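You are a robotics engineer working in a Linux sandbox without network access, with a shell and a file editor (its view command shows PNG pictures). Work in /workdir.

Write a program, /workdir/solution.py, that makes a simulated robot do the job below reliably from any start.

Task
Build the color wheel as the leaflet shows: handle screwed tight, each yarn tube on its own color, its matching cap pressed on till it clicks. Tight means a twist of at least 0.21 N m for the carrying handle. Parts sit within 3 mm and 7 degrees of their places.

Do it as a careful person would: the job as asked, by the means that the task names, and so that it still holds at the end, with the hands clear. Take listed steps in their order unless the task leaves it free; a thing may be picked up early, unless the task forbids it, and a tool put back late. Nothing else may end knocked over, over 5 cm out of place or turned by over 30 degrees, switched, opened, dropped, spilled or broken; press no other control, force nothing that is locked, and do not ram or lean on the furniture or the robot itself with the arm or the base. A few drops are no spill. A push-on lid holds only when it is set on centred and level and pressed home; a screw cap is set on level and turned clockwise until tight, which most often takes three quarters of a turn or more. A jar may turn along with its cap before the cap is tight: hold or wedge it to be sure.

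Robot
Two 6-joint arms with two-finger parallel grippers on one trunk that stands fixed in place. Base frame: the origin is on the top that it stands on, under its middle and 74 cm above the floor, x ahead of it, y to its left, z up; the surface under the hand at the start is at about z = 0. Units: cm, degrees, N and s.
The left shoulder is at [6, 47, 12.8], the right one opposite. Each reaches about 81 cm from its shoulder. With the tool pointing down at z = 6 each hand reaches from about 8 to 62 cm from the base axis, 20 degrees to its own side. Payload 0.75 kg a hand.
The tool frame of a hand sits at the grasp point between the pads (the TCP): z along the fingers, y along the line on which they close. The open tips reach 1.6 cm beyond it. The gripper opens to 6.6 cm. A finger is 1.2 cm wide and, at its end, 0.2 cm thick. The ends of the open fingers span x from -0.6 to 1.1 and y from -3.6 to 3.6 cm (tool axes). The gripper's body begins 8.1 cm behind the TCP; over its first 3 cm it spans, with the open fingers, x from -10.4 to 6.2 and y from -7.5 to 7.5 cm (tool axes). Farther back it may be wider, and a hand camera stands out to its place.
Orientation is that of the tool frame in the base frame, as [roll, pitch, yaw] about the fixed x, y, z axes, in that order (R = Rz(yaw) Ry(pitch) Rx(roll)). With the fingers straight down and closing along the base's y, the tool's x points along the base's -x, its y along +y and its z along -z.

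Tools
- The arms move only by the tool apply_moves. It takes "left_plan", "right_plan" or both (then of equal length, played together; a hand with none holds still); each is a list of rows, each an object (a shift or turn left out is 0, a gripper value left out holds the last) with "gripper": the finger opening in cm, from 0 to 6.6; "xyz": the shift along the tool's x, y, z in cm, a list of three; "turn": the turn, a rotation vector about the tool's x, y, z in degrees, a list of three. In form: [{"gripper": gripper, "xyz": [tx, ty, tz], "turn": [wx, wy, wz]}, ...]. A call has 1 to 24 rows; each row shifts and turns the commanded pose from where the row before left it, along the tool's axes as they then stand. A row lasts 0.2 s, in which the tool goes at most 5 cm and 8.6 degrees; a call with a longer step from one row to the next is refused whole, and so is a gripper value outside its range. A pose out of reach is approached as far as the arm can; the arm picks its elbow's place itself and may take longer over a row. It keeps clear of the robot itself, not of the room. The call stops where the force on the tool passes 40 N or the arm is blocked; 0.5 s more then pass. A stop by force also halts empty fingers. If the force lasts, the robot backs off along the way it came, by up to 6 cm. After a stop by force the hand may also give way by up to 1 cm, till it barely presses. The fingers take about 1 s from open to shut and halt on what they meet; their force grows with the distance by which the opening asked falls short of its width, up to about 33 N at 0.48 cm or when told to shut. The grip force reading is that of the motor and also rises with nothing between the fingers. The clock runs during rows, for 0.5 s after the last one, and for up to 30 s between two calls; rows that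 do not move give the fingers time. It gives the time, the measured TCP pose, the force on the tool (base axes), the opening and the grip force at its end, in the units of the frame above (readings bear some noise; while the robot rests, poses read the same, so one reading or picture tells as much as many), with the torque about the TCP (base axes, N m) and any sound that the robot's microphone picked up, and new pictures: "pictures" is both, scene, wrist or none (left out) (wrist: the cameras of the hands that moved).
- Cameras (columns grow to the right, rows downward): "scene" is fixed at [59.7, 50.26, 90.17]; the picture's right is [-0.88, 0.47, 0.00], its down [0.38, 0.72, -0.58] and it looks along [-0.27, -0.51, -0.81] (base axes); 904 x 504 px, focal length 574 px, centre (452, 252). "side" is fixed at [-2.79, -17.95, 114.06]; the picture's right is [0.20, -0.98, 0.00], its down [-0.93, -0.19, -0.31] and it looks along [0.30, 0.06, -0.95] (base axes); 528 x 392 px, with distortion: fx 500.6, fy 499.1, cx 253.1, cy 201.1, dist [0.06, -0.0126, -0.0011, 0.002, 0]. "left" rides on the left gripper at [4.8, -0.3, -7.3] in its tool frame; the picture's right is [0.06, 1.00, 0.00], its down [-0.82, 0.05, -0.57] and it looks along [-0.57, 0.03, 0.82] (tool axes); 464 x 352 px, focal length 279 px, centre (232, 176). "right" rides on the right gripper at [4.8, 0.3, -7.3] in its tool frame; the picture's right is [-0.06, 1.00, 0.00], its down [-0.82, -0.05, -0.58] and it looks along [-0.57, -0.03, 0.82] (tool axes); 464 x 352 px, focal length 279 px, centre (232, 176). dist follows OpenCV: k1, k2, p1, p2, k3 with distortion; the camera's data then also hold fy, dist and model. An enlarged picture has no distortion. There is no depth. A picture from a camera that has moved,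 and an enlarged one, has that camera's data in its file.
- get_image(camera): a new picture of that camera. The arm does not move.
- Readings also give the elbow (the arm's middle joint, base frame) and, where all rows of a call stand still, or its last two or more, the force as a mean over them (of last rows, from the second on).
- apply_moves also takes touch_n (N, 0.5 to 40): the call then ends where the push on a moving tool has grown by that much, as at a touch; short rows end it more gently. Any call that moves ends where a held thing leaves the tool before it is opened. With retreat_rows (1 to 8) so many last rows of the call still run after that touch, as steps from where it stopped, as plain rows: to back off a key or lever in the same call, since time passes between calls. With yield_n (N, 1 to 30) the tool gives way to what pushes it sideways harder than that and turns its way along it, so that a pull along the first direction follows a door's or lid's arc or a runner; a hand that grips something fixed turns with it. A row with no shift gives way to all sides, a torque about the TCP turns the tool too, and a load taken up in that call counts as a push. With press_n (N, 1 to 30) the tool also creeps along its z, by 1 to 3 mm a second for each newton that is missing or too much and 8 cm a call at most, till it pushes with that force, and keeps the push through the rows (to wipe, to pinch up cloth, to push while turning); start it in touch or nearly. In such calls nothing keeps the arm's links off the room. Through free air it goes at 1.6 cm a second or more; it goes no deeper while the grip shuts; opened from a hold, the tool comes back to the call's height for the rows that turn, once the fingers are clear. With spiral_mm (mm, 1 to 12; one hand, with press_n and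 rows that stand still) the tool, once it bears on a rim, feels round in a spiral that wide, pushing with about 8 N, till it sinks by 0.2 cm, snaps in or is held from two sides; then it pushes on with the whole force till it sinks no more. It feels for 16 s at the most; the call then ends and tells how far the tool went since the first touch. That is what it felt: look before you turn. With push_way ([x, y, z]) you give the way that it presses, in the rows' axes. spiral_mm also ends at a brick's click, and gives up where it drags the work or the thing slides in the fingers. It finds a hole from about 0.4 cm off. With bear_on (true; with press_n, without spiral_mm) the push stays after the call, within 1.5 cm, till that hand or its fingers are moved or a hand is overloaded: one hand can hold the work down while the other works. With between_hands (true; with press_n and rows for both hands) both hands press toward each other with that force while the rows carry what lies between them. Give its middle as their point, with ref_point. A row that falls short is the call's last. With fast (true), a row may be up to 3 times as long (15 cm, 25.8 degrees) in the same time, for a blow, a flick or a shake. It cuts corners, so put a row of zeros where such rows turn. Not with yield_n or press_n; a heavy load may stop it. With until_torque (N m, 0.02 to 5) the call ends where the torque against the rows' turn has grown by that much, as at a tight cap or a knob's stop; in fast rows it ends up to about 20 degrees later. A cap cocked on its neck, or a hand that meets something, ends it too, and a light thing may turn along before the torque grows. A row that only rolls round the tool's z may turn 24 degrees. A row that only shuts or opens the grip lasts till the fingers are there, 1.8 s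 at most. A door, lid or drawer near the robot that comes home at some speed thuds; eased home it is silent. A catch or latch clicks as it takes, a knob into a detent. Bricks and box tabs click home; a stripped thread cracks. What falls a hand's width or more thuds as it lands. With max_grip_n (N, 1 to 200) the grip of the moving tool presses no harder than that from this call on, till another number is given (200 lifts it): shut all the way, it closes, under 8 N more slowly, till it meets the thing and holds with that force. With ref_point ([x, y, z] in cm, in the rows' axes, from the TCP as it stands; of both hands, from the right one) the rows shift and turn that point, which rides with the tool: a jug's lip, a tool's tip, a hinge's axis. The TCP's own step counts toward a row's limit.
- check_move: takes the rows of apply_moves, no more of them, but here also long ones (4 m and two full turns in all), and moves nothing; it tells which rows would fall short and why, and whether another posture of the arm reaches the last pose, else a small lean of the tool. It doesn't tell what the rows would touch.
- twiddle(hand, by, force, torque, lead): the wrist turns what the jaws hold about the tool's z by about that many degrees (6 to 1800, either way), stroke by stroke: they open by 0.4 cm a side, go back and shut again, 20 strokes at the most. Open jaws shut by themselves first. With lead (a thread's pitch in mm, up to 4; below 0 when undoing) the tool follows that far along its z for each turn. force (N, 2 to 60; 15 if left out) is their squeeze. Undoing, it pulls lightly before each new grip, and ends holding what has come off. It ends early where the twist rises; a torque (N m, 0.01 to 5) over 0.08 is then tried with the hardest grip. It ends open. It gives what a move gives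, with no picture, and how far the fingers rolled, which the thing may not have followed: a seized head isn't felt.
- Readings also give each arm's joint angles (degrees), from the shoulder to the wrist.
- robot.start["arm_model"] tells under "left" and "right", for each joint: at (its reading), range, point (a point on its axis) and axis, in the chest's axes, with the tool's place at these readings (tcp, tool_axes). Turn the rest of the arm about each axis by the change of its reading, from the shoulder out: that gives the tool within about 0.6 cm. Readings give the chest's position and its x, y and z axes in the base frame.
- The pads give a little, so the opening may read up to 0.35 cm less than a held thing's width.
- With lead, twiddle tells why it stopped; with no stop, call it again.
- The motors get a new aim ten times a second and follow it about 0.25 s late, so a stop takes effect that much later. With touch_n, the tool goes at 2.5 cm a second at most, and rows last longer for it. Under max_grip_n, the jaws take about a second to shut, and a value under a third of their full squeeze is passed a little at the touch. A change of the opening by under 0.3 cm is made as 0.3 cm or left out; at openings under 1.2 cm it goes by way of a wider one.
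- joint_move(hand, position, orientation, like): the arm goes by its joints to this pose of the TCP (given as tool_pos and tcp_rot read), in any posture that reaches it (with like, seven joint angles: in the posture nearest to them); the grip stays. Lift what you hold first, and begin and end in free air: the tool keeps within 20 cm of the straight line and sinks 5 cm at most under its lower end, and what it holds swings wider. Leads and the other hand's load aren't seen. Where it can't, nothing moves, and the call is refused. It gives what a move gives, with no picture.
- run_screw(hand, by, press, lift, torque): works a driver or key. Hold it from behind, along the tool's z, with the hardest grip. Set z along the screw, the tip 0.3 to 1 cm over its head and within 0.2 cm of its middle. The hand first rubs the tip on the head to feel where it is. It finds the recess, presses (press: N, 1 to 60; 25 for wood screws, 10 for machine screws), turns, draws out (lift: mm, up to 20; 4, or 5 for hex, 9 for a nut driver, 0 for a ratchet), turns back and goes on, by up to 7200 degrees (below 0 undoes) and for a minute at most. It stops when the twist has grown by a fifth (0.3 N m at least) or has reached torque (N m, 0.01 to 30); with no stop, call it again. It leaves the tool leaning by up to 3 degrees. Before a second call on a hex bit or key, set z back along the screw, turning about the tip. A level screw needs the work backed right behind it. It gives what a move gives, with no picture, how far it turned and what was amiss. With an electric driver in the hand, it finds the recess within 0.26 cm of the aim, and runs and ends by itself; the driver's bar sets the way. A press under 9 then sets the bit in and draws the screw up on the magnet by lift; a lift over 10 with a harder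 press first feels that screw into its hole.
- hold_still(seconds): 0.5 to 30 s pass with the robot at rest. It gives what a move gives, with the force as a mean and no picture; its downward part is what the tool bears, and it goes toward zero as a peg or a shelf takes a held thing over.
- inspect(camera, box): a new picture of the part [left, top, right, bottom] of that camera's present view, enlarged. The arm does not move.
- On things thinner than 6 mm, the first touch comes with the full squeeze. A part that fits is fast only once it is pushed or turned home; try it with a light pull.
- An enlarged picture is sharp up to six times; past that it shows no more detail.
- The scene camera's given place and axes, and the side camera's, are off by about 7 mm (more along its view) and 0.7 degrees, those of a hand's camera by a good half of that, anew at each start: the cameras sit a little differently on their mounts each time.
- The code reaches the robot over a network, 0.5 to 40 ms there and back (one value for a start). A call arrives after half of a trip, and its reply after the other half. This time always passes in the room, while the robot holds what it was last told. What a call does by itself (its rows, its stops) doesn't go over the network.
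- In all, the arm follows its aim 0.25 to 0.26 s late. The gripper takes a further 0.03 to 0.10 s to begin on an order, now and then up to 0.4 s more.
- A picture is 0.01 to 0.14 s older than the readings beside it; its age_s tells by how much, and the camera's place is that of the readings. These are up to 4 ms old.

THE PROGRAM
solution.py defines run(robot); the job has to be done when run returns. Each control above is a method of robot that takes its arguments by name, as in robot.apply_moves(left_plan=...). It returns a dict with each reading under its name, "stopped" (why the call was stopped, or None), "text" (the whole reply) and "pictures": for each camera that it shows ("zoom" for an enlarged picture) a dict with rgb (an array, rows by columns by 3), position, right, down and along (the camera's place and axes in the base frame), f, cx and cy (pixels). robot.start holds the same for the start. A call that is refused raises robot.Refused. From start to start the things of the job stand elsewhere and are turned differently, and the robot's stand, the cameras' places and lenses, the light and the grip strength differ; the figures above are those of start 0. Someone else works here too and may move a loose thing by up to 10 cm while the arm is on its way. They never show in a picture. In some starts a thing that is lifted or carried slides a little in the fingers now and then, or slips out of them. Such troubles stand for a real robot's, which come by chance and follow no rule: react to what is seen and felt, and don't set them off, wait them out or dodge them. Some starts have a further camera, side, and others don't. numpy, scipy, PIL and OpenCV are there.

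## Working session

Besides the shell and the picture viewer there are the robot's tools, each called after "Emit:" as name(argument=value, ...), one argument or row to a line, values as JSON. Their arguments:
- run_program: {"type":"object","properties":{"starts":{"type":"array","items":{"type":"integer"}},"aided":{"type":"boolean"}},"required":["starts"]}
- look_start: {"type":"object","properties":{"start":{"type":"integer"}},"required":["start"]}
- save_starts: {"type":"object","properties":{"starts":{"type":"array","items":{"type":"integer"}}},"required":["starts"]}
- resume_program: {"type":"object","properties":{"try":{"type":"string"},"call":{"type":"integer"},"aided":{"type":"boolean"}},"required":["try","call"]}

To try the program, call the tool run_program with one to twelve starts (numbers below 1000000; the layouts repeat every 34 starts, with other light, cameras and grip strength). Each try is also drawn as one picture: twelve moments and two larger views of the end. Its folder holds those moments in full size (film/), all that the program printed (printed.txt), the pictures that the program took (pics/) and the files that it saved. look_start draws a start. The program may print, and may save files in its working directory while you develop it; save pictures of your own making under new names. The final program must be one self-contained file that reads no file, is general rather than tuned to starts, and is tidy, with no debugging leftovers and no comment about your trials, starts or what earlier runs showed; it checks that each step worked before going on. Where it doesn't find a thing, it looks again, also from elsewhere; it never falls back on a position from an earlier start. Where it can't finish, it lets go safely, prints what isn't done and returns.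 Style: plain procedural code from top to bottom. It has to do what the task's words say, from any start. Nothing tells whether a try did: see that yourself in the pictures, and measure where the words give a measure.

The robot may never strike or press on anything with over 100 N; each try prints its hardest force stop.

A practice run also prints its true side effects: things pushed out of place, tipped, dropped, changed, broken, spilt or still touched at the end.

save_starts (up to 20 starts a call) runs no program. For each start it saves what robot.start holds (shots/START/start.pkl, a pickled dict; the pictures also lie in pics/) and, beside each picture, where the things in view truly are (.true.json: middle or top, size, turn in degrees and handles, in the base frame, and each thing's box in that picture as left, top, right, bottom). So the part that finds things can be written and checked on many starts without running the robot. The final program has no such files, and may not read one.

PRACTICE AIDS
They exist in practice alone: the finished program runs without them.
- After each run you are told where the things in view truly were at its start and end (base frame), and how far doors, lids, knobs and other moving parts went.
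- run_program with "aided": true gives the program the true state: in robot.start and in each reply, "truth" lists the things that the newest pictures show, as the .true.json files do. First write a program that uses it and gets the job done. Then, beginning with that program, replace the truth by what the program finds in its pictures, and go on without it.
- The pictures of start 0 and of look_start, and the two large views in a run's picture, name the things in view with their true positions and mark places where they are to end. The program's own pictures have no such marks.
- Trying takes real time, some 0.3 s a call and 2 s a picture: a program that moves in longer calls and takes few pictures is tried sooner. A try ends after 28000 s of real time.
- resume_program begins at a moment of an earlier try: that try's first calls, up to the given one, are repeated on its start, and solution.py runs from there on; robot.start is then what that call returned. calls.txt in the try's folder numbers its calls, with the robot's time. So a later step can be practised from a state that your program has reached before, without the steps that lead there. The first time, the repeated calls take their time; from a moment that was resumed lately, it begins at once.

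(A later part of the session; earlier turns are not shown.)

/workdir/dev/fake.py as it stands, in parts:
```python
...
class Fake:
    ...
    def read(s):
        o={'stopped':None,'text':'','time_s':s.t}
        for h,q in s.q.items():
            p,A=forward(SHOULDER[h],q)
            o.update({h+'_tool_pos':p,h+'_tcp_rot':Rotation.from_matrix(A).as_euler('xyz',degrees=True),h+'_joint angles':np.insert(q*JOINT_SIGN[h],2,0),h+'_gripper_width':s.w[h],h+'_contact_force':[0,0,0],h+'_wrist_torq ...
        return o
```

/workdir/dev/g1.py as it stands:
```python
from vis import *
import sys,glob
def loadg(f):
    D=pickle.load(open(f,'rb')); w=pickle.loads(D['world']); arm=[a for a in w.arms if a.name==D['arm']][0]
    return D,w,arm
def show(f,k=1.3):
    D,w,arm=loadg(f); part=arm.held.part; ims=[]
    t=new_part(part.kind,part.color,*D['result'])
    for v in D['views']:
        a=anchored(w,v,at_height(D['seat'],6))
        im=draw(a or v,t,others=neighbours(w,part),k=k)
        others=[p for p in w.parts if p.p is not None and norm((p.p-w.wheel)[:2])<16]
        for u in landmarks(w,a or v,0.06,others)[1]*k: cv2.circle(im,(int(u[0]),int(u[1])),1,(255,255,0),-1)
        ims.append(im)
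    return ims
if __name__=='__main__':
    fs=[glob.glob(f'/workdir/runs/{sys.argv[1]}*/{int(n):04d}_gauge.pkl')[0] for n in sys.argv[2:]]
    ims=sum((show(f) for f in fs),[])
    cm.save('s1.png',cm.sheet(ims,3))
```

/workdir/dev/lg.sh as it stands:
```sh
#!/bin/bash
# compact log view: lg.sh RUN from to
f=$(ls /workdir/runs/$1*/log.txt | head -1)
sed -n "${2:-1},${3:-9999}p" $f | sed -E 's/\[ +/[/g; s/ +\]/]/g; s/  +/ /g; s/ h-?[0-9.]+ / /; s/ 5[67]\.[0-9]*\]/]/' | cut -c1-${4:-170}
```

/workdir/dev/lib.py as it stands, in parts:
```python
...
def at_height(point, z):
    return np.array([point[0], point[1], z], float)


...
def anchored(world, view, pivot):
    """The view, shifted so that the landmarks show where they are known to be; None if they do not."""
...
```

Emit:
run_program(
  starts=[4,0,9,2],
  aided=true,
)

```text
start 4: the program ran to its end; ended at 886 s after 745 calls; force stops 0; side effects: none; picture: runs/028_start4/film.png
truly, at the start (base frame, cm): color wheel base middle [34.2, 1.8, 4.3], turned -91.0 degrees; long spacer middle [33.3, -22.2, 2.9], turned -34.0 degrees; tube guide plate middle [23.0, -35.8, 2.1], turned 9.0 degrees; red yarn tube middle [27.7, 27.2, 5.6], turned -82.0 degrees; orange yarn tube middle [27.3, 32.1, 5.6], turned -105.0 degrees; yellow yarn tube middle [23.3, 20.3, 5.6], turned 142.0 degrees; green yarn tube middle [29.2, 38.9, 5.6], turned -119.0 degrees; blue yarn tube middle [35.9, 29.6, 5.6], turned -88.0 degrees; purple yarn tube middle [45.3, 34.8, 5.6], turned 18.0 degrees; carrying handle middle [44.2, -36.3, 2.3], turned -150.0 degrees; red tube cap middle [29.8, 20.1, 1.6], turned -150.0 degrees; orange tube cap middle [39.8, 42.7, 1.6], turned 149.0 degrees; yellow tube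 cap middle [37.6, 15.9, 1.6], turned -15.0 degrees; green tube cap middle [45.6, 18.6, 1.6], turned 110.0 degrees; blue tube cap middle [18.9, 35.0, 1.6], turned -55.0 degrees; purple tube cap middle [46.1, 42.3, 1.4], turned 132.0 degrees
truly, at the end (base frame, cm): color wheel base middle [34.2, 1.9, 4.3], turned -90.0 degrees; long spacer middle [34.2, 1.9, 3.1], turned -49.0 degrees; tube guide plate middle [34.2, 1.9, 6.2], turned 30.0 degrees; red yarn tube middle [40.4, 1.9, 5.8], turned -34.0 degrees; orange yarn tube middle [37.3, -3.5, 5.8], turned -137.0 degrees; yellow yarn tube middle [31.1, -3.5, 5.8], turned -157.0 degrees; green yarn tube middle [28.1, 1.9, 5.8], turned -134.0 degrees; blue yarn tube middle [31.1, 7.3, 5.8], turned -88.0 degrees; purple yarn tube middle [37.3, 7.2, 5.8], turned -42.0 degrees; carrying handle middle [34.2, 1.9, 10.5], turned -31.0 degrees; red tube cap middle [40.4, 1.9, 10.0], turned -113.0 degrees; orange tube cap middle [37.3, -3.5, 10.0], turned 153.0 degrees; yellow tube cap middle [31.1, -3.5, 10.0], turned 62.0 degrees; green tube cap middle [28.1, 1.9, 10.0], turned 135.0 degrees; blue tube cap middle [31.1, 7.3, 10.0], turned -24.0 degrees; purple tube cap middle [37.3, 7.2, 10.0], turned 44.0 degrees
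The color wheel is built.

start 0: the program ran to its end; ended at 337 s after 247 calls; force stops 0; side effects: none; picture: runs/028_start0/film.png
truly, at the start (base frame, cm): color wheel base middle [25.8, -11.4, 4.3], turned -7.0 degrees; long spacer middle [33.2, -29.0, 2.9], turned 154.0 degrees; tube guide plate middle [39.0, -49.4, 2.3], turned -179.0 degrees; red yarn tube middle [44.0, 0.8, 1.2], turned 2.0 degrees; orange yarn tube middle [20.7, 6.8, 5.6], turned -61.0 degrees; yellow yarn tube middle [43.5, 32.2, 5.6], turned 93.0 degrees; green yarn tube middle [33.5, 13.7, 5.6], turned 165.0 degrees; blue yarn tube middle [32.4, 24.6, 5.6], turned -107.0 degrees; purple yarn tube middle [23.3, 11.7, 5.6], turned -35.0 degrees; carrying handle middle [45.3, -33.0, 2.3], turned -119.0 degrees; red tube cap middle [37.1, 6.6, 1.6], turned 179.0 degrees; orange tube cap middle [20.7, 25.2, 1.6], turned 175.0 degrees; yellow tube cap middle [29.8, 18.5, 1.6], turned 8.0 degrees; green tube cap middle [38.3, 31.9, 1.6], turned -9.0 degrees; blue tube cap middle [22.6, 34.6, 1.4], turned 148.0 degrees; purple tube cap middle [30.1, 32.3, 1.6], turned -160.0 degrees
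truly, at the end (base frame, cm): color wheel base middle [25.8, -11.4, 4.3], turned -7.0 degrees; long spacer middle [25.7, -11.4, 3.1], turned 139.0 degrees; tube guide plate middle [25.8, -11.4, 6.2], turned 173.0 degrees; red yarn tube middle [44.0, 0.8, 1.2], turned 2.0 degrees; orange yarn tube middle [20.7, 6.8, 5.6], turned -61.0 degrees; yellow yarn tube middle [43.5, 32.2, 5.6], turned 93.0 degrees; green yarn tube middle [33.5, 13.7, 5.6], turned 165.0 degrees; blue yarn tube middle [32.4, 24.6, 5.6], turned -107.0 degrees; purple yarn tube middle [23.3, 11.7, 5.6], turned -35.0 degrees; carrying handle middle [25.8, -11.4, 10.5], turned -95.0 degrees; red tube cap middle [37.1, 6.6, 1.6], turned 179.0 degrees; orange tube cap middle [20.7, 25.2, 1.6], turned 175.0 degrees; yellow tube cap middle [29.8, 18.5, 1.6], turned 8.0 degrees; green tube cap middle [38.3, 31.9, 1.6], turned -9.0 degrees; blue tube cap middle [22.6, 34.6, 1.4], turned 148.0 degrees; purple tube cap middle [30.1, 32.3, 1.6], turned -160.0 degrees
handle: no clear way for the left arm
handle: no clear way for the right arm
handle: no clear way for the left arm
handle: no clear way for the left arm
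handle: no clear way for the left arm
handle: no clear way for the left arm
handle: no clear way for the left arm
handle: no clear way for the left arm
handle: no clear way for the left arm
handle: no clear way for the left arm
handle: no clear way for the left arm
handle: no clear way for the left arm
handle: no clear way for the left arm
handle: no clear way for the left arm
Stopped: gave up on the handle.
The left arm is not parked: no clear way for the left arm.
The right arm is not parked: no clear way for the right arm.
Not done: handle, red tube, orange tube, yellow tube, purple tube, blue tube, green tube, red cap, orange cap, yellow cap, purple cap, blue cap, green cap.

start 9: the program ran to its end; ended at 1132 s after 910 calls; force stops 0; side effects: none; picture: runs/028_start9/film.png
truly, at the start (base frame, cm): color wheel base middle [25.3, -1.2, 4.3], turned -163.0 degrees; long spacer middle [31.4, -15.4, 1.5], turned -179.0 degrees; tube guide plate middle [37.5, -40.0, 2.6], turned 77.0 degrees; red yarn tube middle [46.2, 32.6, 5.6], turned 150.0 degrees; orange yarn tube middle [38.1, 16.7, 5.6], turned -13.0 degrees; yellow yarn tube middle [36.7, 41.5, 5.6], turned -128.0 degrees; green yarn tube middle [46.1, 17.4, 5.6], turned 20.0 degrees; blue yarn tube middle [21.9, 26.4, 5.6], turned 152.0 degrees; purple yarn tube middle [42.8, 37.6, 5.6], turned -88.0 degrees; carrying handle middle [23.2, -37.9, 2.3], turned 118.0 degrees; red tube cap middle [20.4, 20.0, 1.6], turned -94.0 degrees; orange tube cap middle [19.7, 42.9, 1.3], turned -25.0 degrees; yellow tube cap middle [28.1, 35.3, 1.6], turned -78.0 degrees; green tube cap middle [26.7, 42.9, 1.6], turned -144.0 degrees; blue tube cap middle [46.6, 44.1, 1.2],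 turned 130.0 degrees; purple tube cap middle [21.5, 33.2, 1.6], turned -37.0 degrees
truly, at the end (base frame, cm): color wheel base middle [25.3, -1.2, 4.3], turned -163.0 degrees; long spacer middle [25.3, -1.3, 3.1], turned -6.0 degrees; tube guide plate middle [25.3, -1.3, 6.2], turned 137.0 degrees; red yarn tube middle [27.2, -7.2, 5.8], turned 119.0 degrees; orange yarn tube middle [21.1, -5.8, 5.8], turned 32.0 degrees; yellow yarn tube middle [19.2, 0.1, 5.8], turned -128.0 degrees; green yarn tube middle [23.5, 4.7, 5.8], turned 6.0 degrees; blue yarn tube middle [29.5, 3.2, 5.8], turned -148.0 degrees; purple yarn tube middle [31.4, -2.7, 5.8], turned -106.0 degrees; carrying handle middle [25.3, -1.2, 10.5], turned 50.0 degrees; red tube cap middle [27.2, -7.2, 10.0], turned -144.0 degrees; orange tube cap middle [21.1, -5.8, 10.0], turned -176.0 degrees; yellow tube cap middle [19.2, 0.1, 10.0], turned -148.0 degrees; green tube cap middle [23.5, 4.7, 10.0], turned -131.0 degrees; blue tube cap middle [29.5, 3.2, 10.0], turned 115.0 degrees; purple tube cap middle [31.4, -2.7, 10.0], turned 176.0 degrees
handle: no clear way for the left arm
orange cap: the orange cap has turned in the fingers
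orange cap: the orange cap does not sit in the hand as it should
purple cap: the purple cap is not home yet
blue cap: the blue cap does not sit in the hand as it should
blue cap: the blue cap has turned in the fingers
blue cap: the blue cap has turned in the fingers
The color wheel is built.

start 2: the program ran to its end; ended at 1273 s after 1000 calls; force stops 0; side effects: none; picture: runs/028_start2/film.png
truly, at the start (base frame, cm): color wheel base middle [29.3, -10.2, 4.3], turned 77.0 degrees; long spacer middle [23.4, -41.4, 2.9], turned -167.0 degrees; tube guide plate middle [38.7, -37.8, 2.4], turned 92.0 degrees; red yarn tube middle [35.2, 33.2, 5.6], turned -104.0 degrees; orange yarn tube middle [28.9, 33.9, 5.6], turned -110.0 degrees; yellow yarn tube middle [21.5, 19.8, 5.6], turned 131.0 degrees; green yarn tube middle [33.7, 1.4, 1.9], turned 173.0 degrees; blue yarn tube middle [52.9, 23.7, 1.3], turned -93.0 degrees; purple yarn tube middle [30.8, 12.1, 5.6], turned -102.0 degrees; carrying handle middle [18.9, -34.5, 1.8], turned 128.0 degrees; red tube cap middle [45.1, 7.6, 1.6], turned 31.0 degrees; orange tube cap middle [23.5, 13.1, 1.6], turned -86.0 degrees; yellow tube cap middle [24.1, 5.6, 1.5], turned 24.0 degrees; green tube cap middle [18.9, 32.3, 1.3], turned -7.0 degrees; blue tube cap middle [28.2, 17.4, 1.6], turned 165.0 degrees; purple tube cap middle [32.1, 22.9, 1.6], turned -99.0 degrees
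truly, at the end (base frame, cm): color wheel base middle [29.3, -10.2, 4.3], turned 77.0 degrees; long spacer middle [29.4, -10.2, 3.1], turned -168.0 degrees; tube guide plate middle [29.3, -10.2, 6.2], turned 17.0 degrees; red yarn tube middle [23.3, -8.8, 5.8], turned -108.0 degrees; orange yarn tube middle [27.5, -4.2, 5.8], turned -125.0 degrees; yellow yarn tube middle [33.5, -5.6, 5.8], turned 101.0 degrees; green yarn tube middle [35.3, -11.6, 5.8], turned 50.0 degrees; blue yarn tube middle [31.1, -16.1, 5.8], turned -31.0 degrees; purple yarn tube middle [25.1, -14.7, 5.8], turned -131.0 degrees; carrying handle middle [29.3, -10.2, 10.5], turned -33.0 degrees; red tube cap middle [23.3, -8.8, 10.0], turned -110.0 degrees; orange tube cap middle [27.5, -4.2, 10.0], turned -148.0 degrees; yellow tube cap middle [33.5, -5.6, 10.0], turned -65.0 degrees; green tube cap middle [35.3, -11.6, 10.0], turned -151.0 degrees; blue tube cap middle [31.1, -16.1, 10.0], turned 165.0 degrees; purple tube cap middle [25.1, -14.7, 10.0], turned 64.0 degrees
handle: no clear way for the left arm
red cap: the red cap has turned in the fingers
purple cap: the purple cap is not where it was
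The color wheel is built.
```

```bash
cd /workdir/dev; bash lg.sh 028_start0 17 200 | grep -v "lined\|refit\|gauge" | head -70 | tail -52| cut -c1-150; for s in 9 2; do grep -B7 "no clear" ../runs/028_start$s/log.txt | cut -c1-170; done
```

```text
 seat right c0.3 lean-0 p[25.72 -11.26 6.2] w5.6 q[61. 16. 99. 0. 65. 69.]
[143 157s] grip right 0 -> 2.86
[173 189s] lowered [0.03 -0.02 0.08] F [0.9 1.4 1.6] plate [25.75 -11.28 6.18]
[174 190s] grip right 5.6 -> 5.64
[178 194s] MEASURED True plate [25.72 -11.29 6.15] up[0.06 0.13] T[25.9, -11.4, 6.2] t0 sh0.85/0.81 n2 [-0. -0.03 -0.05]
[178 194s] PLAN 0.0s handle 
 take right c0.0 lean-0 p[41.95 -36.05 3.97] w5.6 q[17. 10. 108. 0. 62. -40.] 
 seat right c0.0 lean-0 p[25.72 -11.26 10.5] w5.6 q[61. 12. 92. 0. 76. 46.]
[185 202s] grip right 0 -> 3.07
[209 232s] lowered [-0.03 0.04 0.06] F [0.4 1.9 6.2] handle [25.69 -11.23 10.96]
[210 236s] twist False 112 [0.01 0.02 0.14] [1.7 1.1 1.1] [25.67 -11.55 13.8]
[211 237s] grip right 4.8 -> 4.75
[214 244s] grip right 0 -> 3.05
[218 264s] twist False 312 [0.12 -0.06 0.15] [-4.2 -6.6 -0.3] [25.6 -11.55 13.58]
[219 265s] grip right 4.8 -> 4.85
[222 272s] grip right 0 -> 3.05
[224 282s] twist False 312 [0.02 -0.42 0.14] [-3.1 -6.6 0.] [25.6 -11.47 13.83]
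[225 283s] grip right 4.8 -> 4.75
[228 291s] grip right 0 -> 3.05
[230 300s] twist False 312 [0.04 -0.38 0.15] [-4.2 -8.5 0.7] [25.62 -11.42 13.76]
[231 301s] grip right 4.8 -> 4.75
[234 309s] grip right 0 -> 3.07
[236 319s] twist False 312 [0.08 0.18 0.12] [-2. -4.4 1.4] [25.59 -11.3 13.68]
[237 320s] grip right 4.8 -> 4.75
[240 328s] grip right 0 -> 3.05
[241 332s] STOP stopped in row 13 (right hand): the torque grew by the amount asked; the commanded pose is now the measured one
[241 332s] twist True 94 [0.18 -0.24 -0.36] [-3.5 -2.6 -3.7] [25.61 -11.32 13.54]
[244 334s] TIGHTEN True 0.12 6 [0.12 -0.01 0.4]
[245 336s] grip right 5.6 -> 5.54
[247 337s] PRINT handle: no clear way for the left arm
[247 337s] PRINT handle: no clear way for the right arm
[247 337s] PLAN 0.0s handle 
 take right c0.0 lean-0 p[25.62 -11.35 10.45] w5.6 q[61. 12. 92. -0. 76. -9.] 
 seat right c0.0 lean-0 p[25.72 -11.26 10.5] w5.6 q[61. 12. 92. 0. 76. 46.]
[247 337s] PRINT handle: no clear way for the left arm
[247 337s] PLAN 0.0s handle 
 take right c0.0 lean-0 p[25.62 -11.35 10.45] w5.6 q[61. 12. 92. -0. 76. -9.] 
 seat right c0.0 lean-0 p[25.72 -11.26 10.5] w5.6 q[61. 12. 92. 0. 76. 46.]
[247 337s] PRINT handle: no clear way for the left arm
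[247 337s] PLAN 0.0s handle 
 take right c0.0 lean-0 p[25.62 -11.35 10.45] w5.6 q[61. 12. 92. -0. 76. -9.] 
 seat right c0.0 lean-0 p[25.72 -11.26 10.5] w5.6 q[61. 12. 92. 0. 76. 46.]
[247 337s] PRINT handle: no clear way for the left arm
[247 337s] PLAN 0.0s handle 
 take right c0.0 lean-0 p[25.62 -11.35 10.45] w5.6 q[61. 12. 92. -0. 76. -9.] 
 seat right c0.0 lean-0 p[25.72 -11.26 10.5] w5.6 q[61. 12. 92. 0. 76. 46.]
[247 337s] PRINT handle: no clear way for the left arm
[247 337s] PLAN 0.0s handle 
 take right c0.0 lean-0 p[25.62 -11.35 10.45] w5.6 q[61. 12. 92. -0. 76. -9.] 
 seat right c0.0 lean-0 p[25.72 -11.26 10.5] w5.6 q[61. 12. 92. 0. 76. 46.]
[247 337s] PRINT handle: no clear way for the left arm
[247 337s] PLAN 0.0s handle 
[255 363s] twist False 312 [ 0.1  -0.13  0.12] [-1.4 -7.2  0.4] [25.99 -1.45 13.7 ]
[256 364s] grip right 4.8 -> 4.84
[259 371s] grip right 0 -> 3.04
[260 374s] STOP stopped in row 11 (right hand): the torque grew by the amount asked; the commanded pose is now the measured one
[260 374s] twist True 77 [-0.08  0.03 -0.33] [0.5 1.9 1.7] [26.09 -1.3  13.85]
[263 377s] TIGHTEN True 0.08 6 [ 0.19 -0.02  0.52]
[264 378s] grip right 5.6 -> 5.63
[266 379s] PRINT handle: no clear way for the left arm
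[238 359s] twist False 312 [ 0.01 -0.35  0.13] [-2.7 -5.5  0.7] [ 29.36 -10.37  13.8 ]
[239 361s] grip right 4.8 -> 4.74
[242 368s] grip right 0 -> 3.03
[243 375s] STOP stopped in row 23 (right hand): the torque grew by the amount asked; the commanded pose is now the measured one
[243 375s] twist True 83 [ 0.11 -0.09 -0.32] [-1.7 -0.5 -0.9] [ 29.25 -10.14  13.49]
[247 378s] TIGHTEN True 0.11 8 [-0.01 -0.03  0.54]
[248 379s] grip right 5.6 -> 5.62
[250 381s] PRINT handle: no clear way for the left arm
```

```bash
cd /workdir/dev; f() { n=$(grep -n "PLAN.*$2" ../runs/$1/log.txt | head -1 | cut -d: -f1); bash lg.sh $1 $n $((n+$3)) | grep -v "grip.* 5\.[0-9] \|lined\| seat \| take held" | cut -c1-150; }; f 028_start9 "orange cap" 34; echo; f 028_start9 "purple cap" 62
```

```text
[573 722s] PLAN 0.3s orange cap 
 take left c0.8 lean-10 p[20.38 42.99 1.39] w5.5 q[-10. -12. 148. -5. 59. 14.] 
[575 726s] refit orange cap [20.33 42.92 1.33] up[-0.03 0.05] T[19.7, 42.9, 1.3] t23 sh0.96 d[-0.05 -0.07 -0.05]
[577 728s] refit orange cap [20.42 42.99 1.03] up[-0.02 -0.02] T[19.7, 42.9, 1.3] t23 sh0.96 d[0.08 0.07 -0.3]
[580 731s] grip left 0 -> 2.99
[588 743s] PRINT orange cap: the orange cap has turned in the fingers
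[590 745s] PLAN 0.1s orange cap 
[598 756s] PRINT orange cap: the orange cap does not sit in the hand as it should
[600 758s] PLAN 2.9s orange cap 
 put left c1.7 lean-0 p[10. 6. 0.8] w5.5 q[-84. 21. 103. 0. 56. 20.]
[602 764s] inhand orange cap [10.24 5.36 3.85] up[-0.45 1.2] T[9.5, 5.6, 4.3] t33 sh0.47 d[-0.51 0.22 0.09] 0.9
[610 771s] lowered [-0.13 -0.24 0.58] F [0. -0.1 8.8] orange cap [9.88 5.76 0.58]
[612 774s] PLAN 0.2s orange cap 
 take right c1.6 lean-0 p[9.88 5.76 0.58] w5.5 q[86. 42. 66. -0. 72. 6.] 
[615 781s] refit orange cap [9.86 5.98 0.6] up[-0.05 -0.1] T[9.1, 5.9, 0.8] t0 sh0.95 d[-0.02 0.22 0.01]
[617 782s] refit orange cap [9.83 5.97 0.49] up[-0.02 -0.06] T[9.1, 5.9, 0.8] t0 sh0.95 d[-0.02 -0.01 -0.1]
[620 786s] grip right 0 -> 2.95
[628 796s] gauge 0.6s orange cap [21.82 -5.91 13.52] up[0.7 -0.01] T[21.2, -5.9, 13.5] t0 sh0.90 n2 miss[0.02 -0.1] d[-0.13 -0.01 0.32]
[634 802s] gauge 0.5s orange cap [21.79 -5.81 12.12] up[-0.41 0.11] T[21.1, -5.9, 12.1] t1 sh0.71 n2 miss[0. -0.] d[0.04 0.02 -0.03]
[640 807s] lowered [-0.02 -0.05 0.21] F [0.1 1.6 5.4] orange cap [21.77 -5.85 10.11]
[642 808s] heard: snap
[642 808s] pressed True [1.2 4. 10.9] [21.8 -5.77 9.97]
[647 815s] MEASURED True orange cap [21.82 -5.77 9.98] up[-0.92 0.79] T[21.1, -5.8, 10.0] t0 sh0.76/0.97 n2 [0.03 0.04 -0.02]
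[647 815s] PLAN 0.1s yellow cap 
 take left c0.7 lean-0 p[28.86 35.37 1.64] w5.5 q[-22. -4. 137. -7. 49. -72.] 
[650 820s] refit yellow cap [28.88 35.24 1.39] up[-0.05 -0.06] T[28.1, 35.3, 1.6] t0 sh0.95 d[0.02 -0.13 -0.25]

[694 869s] PLAN 0.2s purple cap 
 take left c1.0 lean10 p[22.11 33.25 1.55] w5.5 q[-35. -11. 145. -7. 48. -71.] 
[696 872s] refit purple cap [22.26 33.17 1.38] up[-0.06 -0.03] T[21.5, 33.2, 1.6] t0 sh0.75 d[0.14 -0.08 -0.18]
[696 872s] PLAN 0.2s purple cap 
 take left c1.8 lean-10 p[22.26 33.17 1.38] w5.5 q[-42. -5. 139. 2. 56. 9.] 
[698 875s] refit purple cap [22.29 33.21 1.44] up[-0.05 0.05] T[21.5, 33.2, 1.6] t0 sh0.96 d[0.04 0.05 0.07]
[700 877s] refit purple cap [22.31 33.22 1.35] up[-0.01 0.02] T[21.5, 33.2, 1.6] t0 sh0.77 d[0.02 0.01 -0.1]
[703 880s] grip left 0 -> 2.93
[712 895s] gauge 1.0s purple cap [32.27 -2.93 13.42] up[0.63 0.33] T[31.5, -2.9, 13.4] t0 sh0.00 n2 miss[0.2 -0.26] d[0.13 -0.04 0.24]
[718 902s] gauge 0.8s purple cap [32.04 -2.58 12.12] up[-1.13 -0.39] T[31.3, -2.6, 12.2] t1 sh0.80 n2 miss[-0.01 0.1] d[-0.02 0.03 0.02]
[732 914s] lowered [0.07 -0.11 0.31] F [0.4 -0.8 2.2] purple cap [32.13 -2.78 10.21]
[736 918s] pressed False [0.9 -0.4 10.8] [32.27 -2.99 10.03]
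[737 920s] heard: snap
[741 925s] MEASURED True purple cap [32.04 -2.72 9.93] up[-1.88 -1.28] T[31.4, -2.7, 10.0] t0 sh0.70/0.97 n2 [-0.02 -0.04 -0.07]
[741 925s] PRINT purple cap: the purple cap is not home yet
[756 942s] pressed False [-5.4 -6.4 25.6] [31.95 -2.43 12.62]
[757 943s] grip right 0.0 -> 0.0
[763 952s] MEASURED True purple cap [32.07 -2.73 9.98] up[-0.18 -0.9] T[31.4, -2.7, 10.0] t0 sh0.79/0.96 n2 [0.01 -0.06 -0.02]
[763 952s] PLAN 0.4s blue cap 
 take left c0.1 lean-0 p[47.35 44.05 1.25] w5.5 q[-0. 26. 94. -7. 68. -37.] 
[765 955s] refit blue cap [47.34 44.03 1.13] up[13.33 11.34 54.56] T[46.6, 44.1, 1.2] t19 sh0.96 d[-0. -0.02 -0.12]
[767 956s] refit blue cap [47.31 44.03 0.95] up[13.1 12.04 54.47] T[46.6, 44.1, 1.2] t19 sh0.96 d[-0.04 0.01 -0.17]
[770 960s] grip left 0 -> 2.99
[778 970s] gauge 0.5s blue cap [30.16 3.18 13.09] up[1.27 0.62] T[29.4, 3.2, 13.1] t2 sh0.88 n2 miss[-0.11 -0.09] d[-0.05 0.03 0.15]
[784 976s] PRINT blue cap: the blue cap does not sit in the hand as it should
[786 978s] PLAN 3.0s blue cap 
 put left c3.0 lean1 p[10. 10. 0.8] w5.5 q[-84. 15. 114. 0. 50. 5.]
[789 987s] inhand blue cap [9.87 10.19 3.73] up[0.6 1.08] T[9.1, 10.2, 4.0] t2 sh0.87 d[0.09 0.05 0.27] 0.9
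[797 993s] lowered [0. -0.12 0.64] F [0.6 3.3 14.8] blue cap [10. 9.88 0.64]
[799 997s] PLAN 0.5s blue cap 
 take left c1.3 lean-0 p[10. 9.88 0.64] w5.5 q[-84. 15. 113. -0. 52. 6.] 
[801 1000s] refit blue cap [10.06 9.89 0.59] up[-0.01 0.09] T[9.3, 9.9, 0.8] t0 sh0.96 d[0.05 0.01 -0.05]
[803 1001s] refit blue cap [10.08 9.86 0.53] up[-0.03 0.11] T[9.3, 9.9, 0.8] t0 sh0.96 d[0.02 -0.03 -0.06]
[806 1004s] grip left 0 -> 2.95
[814 1016s] gauge 0.5s blue cap [30.21 3.09 13.18] up[1.32 0.19] T[29.5, 3.1, 13.2] t0 sh0.84 n2 miss[-0.07 -0.17] d[0.04 -0.02 0.06]
[820 1022s] PRINT blue cap: the blue cap has turned in the fingers
[822 1025s] PLAN 0.3s blue cap 
[830 1035s] PRINT blue cap: the blue cap has turned in the fingers
[832 1037s] PLAN 0.3s blue cap 
[840 1049s] gauge 0.6s blue cap [30.29 3.35 13.12] up[0.04 -0.67] T[29.5, 3.4, 13.1] t0 sh0.72 n2 miss[0.04 0.1] d[-0.07 -0.04 -0.05]
[846 1055s] gauge 0.7s blue cap [30.2 3.28 12.08] up[0.38 0.2] T[29.5, 3.3, 12.1] t0 sh0.29 n2 miss[-0.06 0.02] d[-0.03 0.03 -0.02]
[856 1064s] lowered [0.01 -0.11 0.19] F [-0.2 -1.4 3.2] blue cap [30.27 3.15 10.09]
[859 1066s] heard: snap
[859 1066s] pressed True [1.8 -2.7 12.9] [30.32 3.06 9.95]
[864 1074s] MEASURED True blue cap [30.24 3.21 9.95] up[-0.58 -0.54] T[29.5, 3.2, 10.0] t0 sh0.69/0.97 n2 [-0.01 -0.04 -0.05]
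[864 1074s] PLAN 0.6s green cap 
 take left c0.7 lean-0 p[27.44 42.84 1.52] w5.5 q[-9. -6. 139. -2. 54. 49.] 
[866 1078s] refit green cap [27.52 42.85 1.43] up[-0.04 0.08] T[26.7, 42.9, 1.6] t0 sh0.96 d[0.09 0.01 -0.09]
```

```bash
cd /workdir/dev; python - <<'EOF'
s=open('g1.py').read()
s=s.replace("a=anchored(w,v,at_height(D['seat'],6))","a=anchored(w,v,at_height(D['seat'],7.5))")
s=s.replace("k=1.3","k=1.0")
open('g1.py','w').write(s)
EOF
python g1.py 028_start9 588 598 784 820 
```

```text
(no output)
```

```bash
cd /workdir; wc -l src/*; ls runs | tail -20; cat src/90_steps.py
```

```text
   149 src/10_geom.py
   167 src/20_motion.py
   130 src/30_camera.py
   128 src/40_wheel.py
   204 src/50_parts.py
   191 src/55_room.py
   122 src/60_start.py
   226 src/65_find.py
   154 src/68_check.py
   172 src/70_grasp.py
   100 src/75_take.py
   171 src/80_gauge.py
   309 src/90_steps.py
  2223 total
020_start65
021_start35
021_start36
021_start44
021_start54
021_start56
021_start62
021_start64
021_start65
022_start0
023_start4
024_start0
025_start4
026_start4
026_start8
027_start8
028_start0
028_start2
028_start4
028_start9


# ---------------------------------------------------------------- the steps of the job

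THREAD, PITCH = 0.5, 0.125      # how far the handle sinks as it is screwed on, in all and with each turn
TIGHT = 0.27                    # N m beyond the wrist's own friction
ATTEMPTS = 14


def seating_pose(world, arm):
    """The tool pose that puts the held part on its seat."""
    part = arm.held.part
    p, axes = seat_of(world, part)
    return tool_for(arm.held, p, matching_axes(part.axes, new_part(part.kind, None, p, axes)))


def hover(world, arm, *heights):
    """Take the held part through these heights over its first touch with its seat."""
    p, tool = seating_pose(world, arm)
    for height in heights:
        glide(arm, p + (ENTRY[arm.held.part.kind] + height) * UP, tool, step=1.5, rest=1)


def line_up(world, arm):
    """Come down to just over the first touch, again and again until the part's lower end is well centred."""
    part = arm.held.part
    for tolerance in (0.07, 0.08, 0.1, 0.12, 0.15):
        hover(world, arm, 0.55, 0.25)
        lower_end = part.p + BODY[part.kind][0][1] * part.axes[:, 2]
        if norm((lower_end - seat_of(world, part)[0])[:2]) < tolerance:
            return
        hover(world, arm, 1.4, 0.9)


def insert(world, arm, postures):
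    """Bring the held part down onto its seat; where it meets a rim it is lifted and gauged anew."""
    part = arm.held.part
    seat = seat_of(world, part)[0]
    rest = THREAD * (part.kind == 'handle')
    hover(world, arm, 1.8)
    gauge(world, arm, postures, seat)
    for _ in range(4):
        hover(world, arm, 1.3, 0.9)
        gauge(world, arm, postures, seat)
        line_up(world, arm)
        p, tool = seating_pose(world, arm)
        lower(arm, p + (rest - 0.1) * UP, tool, 0.5)
        check_grip(arm)
        if part.p[2] - seat[2] - rest < (0.7 if part.kind == 'cap' else 0.45):
            return
        hover(world, arm, 1.8)
    arm.held.spoilt = part.kind != 'plate'
    raise Trouble(f'the {part.name} does not go onto its seat')


def press(arm, depth):
    """Push down by small steps until there is a click or the push is a firm one; whether it clicked."""
    p, axes = arm.p, arm.axes
    for deeper in np.arange(0.3, depth + 0.01, 0.3):
        if arm.clicks or arm.force[2] > 28:
            break
        glide(arm, p - deeper * UP, axes, free=False)
    return arm.clicks > 0


def twist(arm):
    """Turn the held handle clockwise as far as the wrist goes; whether the torque ended the stroke."""
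    handle, path, q = arm.held.part, [], arm.q
    for angle in range(8, 330, 8):
        sunk = handle.p - (0.05 + PITCH * angle / 360) * UP
        q = joints_for(arm, *tool_for(arm.held, sunk, rot_z(-angle) @ handle.axes), q)
        if not comfortable(q, 3) or q[5] > 160:
            break
        path.append(q)
    return bool(path and follow(arm, path, turn=8, free=False, until_torque=0.2)['stopped'])


def tighten(arm, friction):
    """Turn on by small steps; whether the torque at rest has been high enough three times."""
    firm = 0
    for _ in range(12):
        if firm == 3 or not comfortable(arm.q, 0):
            break
        aim = arm.aim + [0, 0, 0, 0, 0, 2.5]
        play(arm, rows_to(arm, [aim]))
        arm.aim = aim
        firm += arm.torque[2] > friction + TIGHT
    return firm == 3


def regrip_handle(world, arm, force):
    """Open, turn the wrist back and close on the handle's knob again; gives the wrist's friction."""
    handle = world.handle
    arm.held = None
    set_grip(arm, 4.8)
    handle.p = at_height(world.wheel, np.clip(handle.p[2] - SEAT_HEIGHT['handle'], 0, THREAD) + SEAT_HEIGHT['handle'])
    handle.axes = np.eye(3)
    p = tool_for(new_hold(handle, 0, GRIP_HEIGHTS['handle'][0]), handle.p, handle.axes)[0]
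    q = joints_for(arm, p + UP, tool_down(heading(arm.axes[:, 0])), arm.q)
    if q is None:
        raise Trouble('the handle is out of reach')
    follow(arm, [back for back in joint_line(q, np.array([*q[:5], -160])) if comfortable(back, 3)] or [q], turn=16)
    friction = np.clip(abs(arm.torque[2]), 0.08, 0.2)
    glide(arm, p, tool_down(heading(arm.axes[:, 0])))
    set_grip(arm, 0, force)
    handle.p = at_height(arm.p, handle.p[2])
    arm.held = hold_between(arm.p, arm.axes, handle, handle)
    check_grip(arm)
    return friction


def screw_on(world, arm):
    """Screw the held handle down, stroke by stroke; whether it got tight."""
    force, friction = GRIP_FORCE['handle'], 0.15
    for _ in range(9):
        if twist(arm):
            if tighten(arm, friction):
                return True
            force += 4
        friction = regrip_handle(world, arm, force)
    return False


def offset_from_seat(world, part):
    """How far a part is beside its seat and over it, and how much it leans."""
    offset = part.p - seat_of(world, part)[0]
    return norm(offset[:2]), offset[2], angle_between(part.axes[:, 2], UP)


def on_its_seat(world, part):
    beside, over, lean = offset_from_seat(world, part)
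    return beside < 0.6 and abs(over) < 1.0 and lean < 10


def judge(world, part, views):
    """Note from views of its seat whether a part is done, is lost or needs more work."""
    if not measure(world, part, views):
        lose(part, seat_of(world, part)[0])
        raise Trouble(f'the {part.name} is not to be seen on its seat')
    beside, over, lean = offset_from_seat(world, part)
    if part.kind in ('cap', 'handle'):
        part.done = part.fastened and on_its_seat(world, part) and over < 0.3
    else:
        part.done = beside < 0.35 and over < 0.25 and lean < 6
    if not part.done:
        raise Trouble(f'the {part.name} is not home yet')


def seat(world, stance):
    """Carry the held part to its seat, fasten it there and look at the result."""
    arm, part = stance.arm, stance.hold.part
    postures = watch_postures(world, stance)
    carry(world, stance)
    arm.clicks = 0
    insert(world, arm, postures)
    try:
        part.fastened = screw_on(world, arm) if part.kind == 'handle' else part.kind == 'cap' and press(arm, 1.2)
    finally:
        let_go(arm)
    judge(world, part, watch(world, arm, postures, field_of(part, stance.p)))


def fasten(world, part):
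    """Screw on the handle that already stands on its stud, or press a cap home with the shut fingers."""
    heights = {'handle': GRIP_HEIGHTS['handle'][0], 'cap': BODY['cap'][0][2] + 1.1}
    stances = [find_stance(world, arm, new_hold(part, lean, heights[part.kind]), part.p, np.eye(3))
               for arm in world.arms for lean in ((0,) if part.kind == 'handle' else LEANS[:3])]
    if not any(stances):
        raise Trouble(f'neither arm reaches the {part.name}')
    stance = min(filter(None, stances), key=lambda stance: stance.cost)
    arm = stance.arm
    stance.width *= part.kind == 'handle'
    travel(world, arm, stance.back, stance.width)
    arm.stance, arm.clicks = stance, 0
    try:
        p, tool = pose_at(arm, stance.q)
        glide(arm, p + UP, tool, step=2)
        glide(arm, p, tool)
        if part.kind == 'handle':
            regrip_handle(world, arm, GRIP_FORCE['handle'])
            part.fastened = screw_on(world, arm)
        else:
            part.fastened = press(arm, 3.3) or arm.force[2] > 22
    finally:
        let_go(arm)
    judge(world, part, views_round_wheel(world, 2))


def recover(world):
    """Bring the hands clear, and find again what has been lost."""
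    for arm in world.arms:
        if arm.held:
            play(arm, [{}] * 4)
            if not gripping(arm):
                lose(arm.held.part, arm.p)
                arm.held = None
        if arm.stance and arm.held:
            stance, arm.stance = arm.stance, None
            glide(arm, at_height(arm.p, pose_at(arm, stance.above)[0][2]))
        elif arm.stance:
            let_go(arm)
    if world.wheel_lost:
        refind_wheel(world)
    for part in world.parts:
        if part.p is None and (world.plate.done or not part.color) and norm((part.last - seat_of(world, part)[0])[:2]) < 2:
            measure(world, part, views_round_wheel(world, 2))
    search(world)


def advance(world, part):
    """One move of a part: onto its seat if an arm can put it there, else to a better place."""
    holder = next((arm for arm in world.arms if arm.held), None)
    if part.p is None:
        raise Trouble(f'the {part.name} is not to be found')
    if not holder and on_its_seat(world, part):
        if part.kind in ('cap', 'handle') and not part.fastened:
            return fasten(world, part)
        if not part.rechecked:
            part.rechecked = True
            return judge(world, part, views_round_wheel(world, 2))
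    if not (holder or part.oriented or part.kind in ('spacer', 'plate') or part.axes[2, 2] > 0.8):
        examine(world, part)
    takes = [Record(arm=holder, hold=holder.held, cost=0)] if holder else taking_stances(world, part)
    taking, leaving, final = plan_move(world, part, takes)
    if holder or take(world, taking):
        (seat if final else put_down)(world, leaving)


def work_on(world, part, finished):
    """Move a part on until finished() holds, mending what goes wrong on the way."""
    troubled = False
    for _ in range(ATTEMPTS):
        try:
            if troubled:
                recover(world)
            troubled = False
            if not finished():
                advance(world, part)
            if finished():
                return
        except Trouble as trouble:
            print(f'{part.name}: {trouble}')
            troubled = True
    raise Trouble(f'gave up on the {part.name}')


def get_bearings(world):
    """Calibrate the arms and find everything on the table."""
    for attempts_left in (2, 1, 0):
        try:
            views = calibrate(world)
            views += survey(world, 10, earlier=views)
            break
        except Trouble:
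            if not attempts_left:
                raise
    find_fixtures(world, views)
    for part in world.parts:
        part.last = np.array([33, 25 if part.color else -35, 0])
    detect(world, world.parts, views)
    search(world)


def check_all(world):
    """Look once more at the finished wheel; what no longer shows on its seat is lost."""
    views = views_round_wheel(world, 4)
    for part in world.parts[2:]:
        if not (measure(world, part, views) and on_its_seat(world, part)):
            lose(part, seat_of(world, part)[0])


def build(world):
    get_bearings(world)
    handle = world.handle
    work_on(world, handle, lambda: handle.p is not None and upright(handle) and len(free_arms(world)) == 2)
    for _ in range(2):
        for part in world.parts:
            work_on(world, part, lambda: part.done)
        check_all(world)
        if all(part.done for part in world.parts):
            return


def wind_up(world, arm):
    """Put down what the arm still holds, and park it."""
    if arm.held and gripping(arm):
        try:
            arm.held.spoilt = True
            put_down(world, plan_move(world, arm.held.part, [Record(arm=arm, hold=arm.held, cost=0)])[1])
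        except Trouble:
            lower(arm, at_height(arm.p, 1), arm.axes, 0.5)
    if arm.held or arm.stance:
        let_go(arm)
    park(world, arm)


def run(robot):
    world = new_world(robot)
    try:
        build(world)
    except Trouble as trouble:
        print(f'Stopped: {trouble}.')
    for arm in world.arms:
        try:
            wind_up(world, arm)
        except Trouble as trouble:
            print(f'The {arm.name} arm is not parked: {trouble}.')
    undone = [part.name for part in world.parts if not part.done]
    print('Not done: ' + ', '.join(undone) + '.' if undone else 'The color wheel is built.')
```

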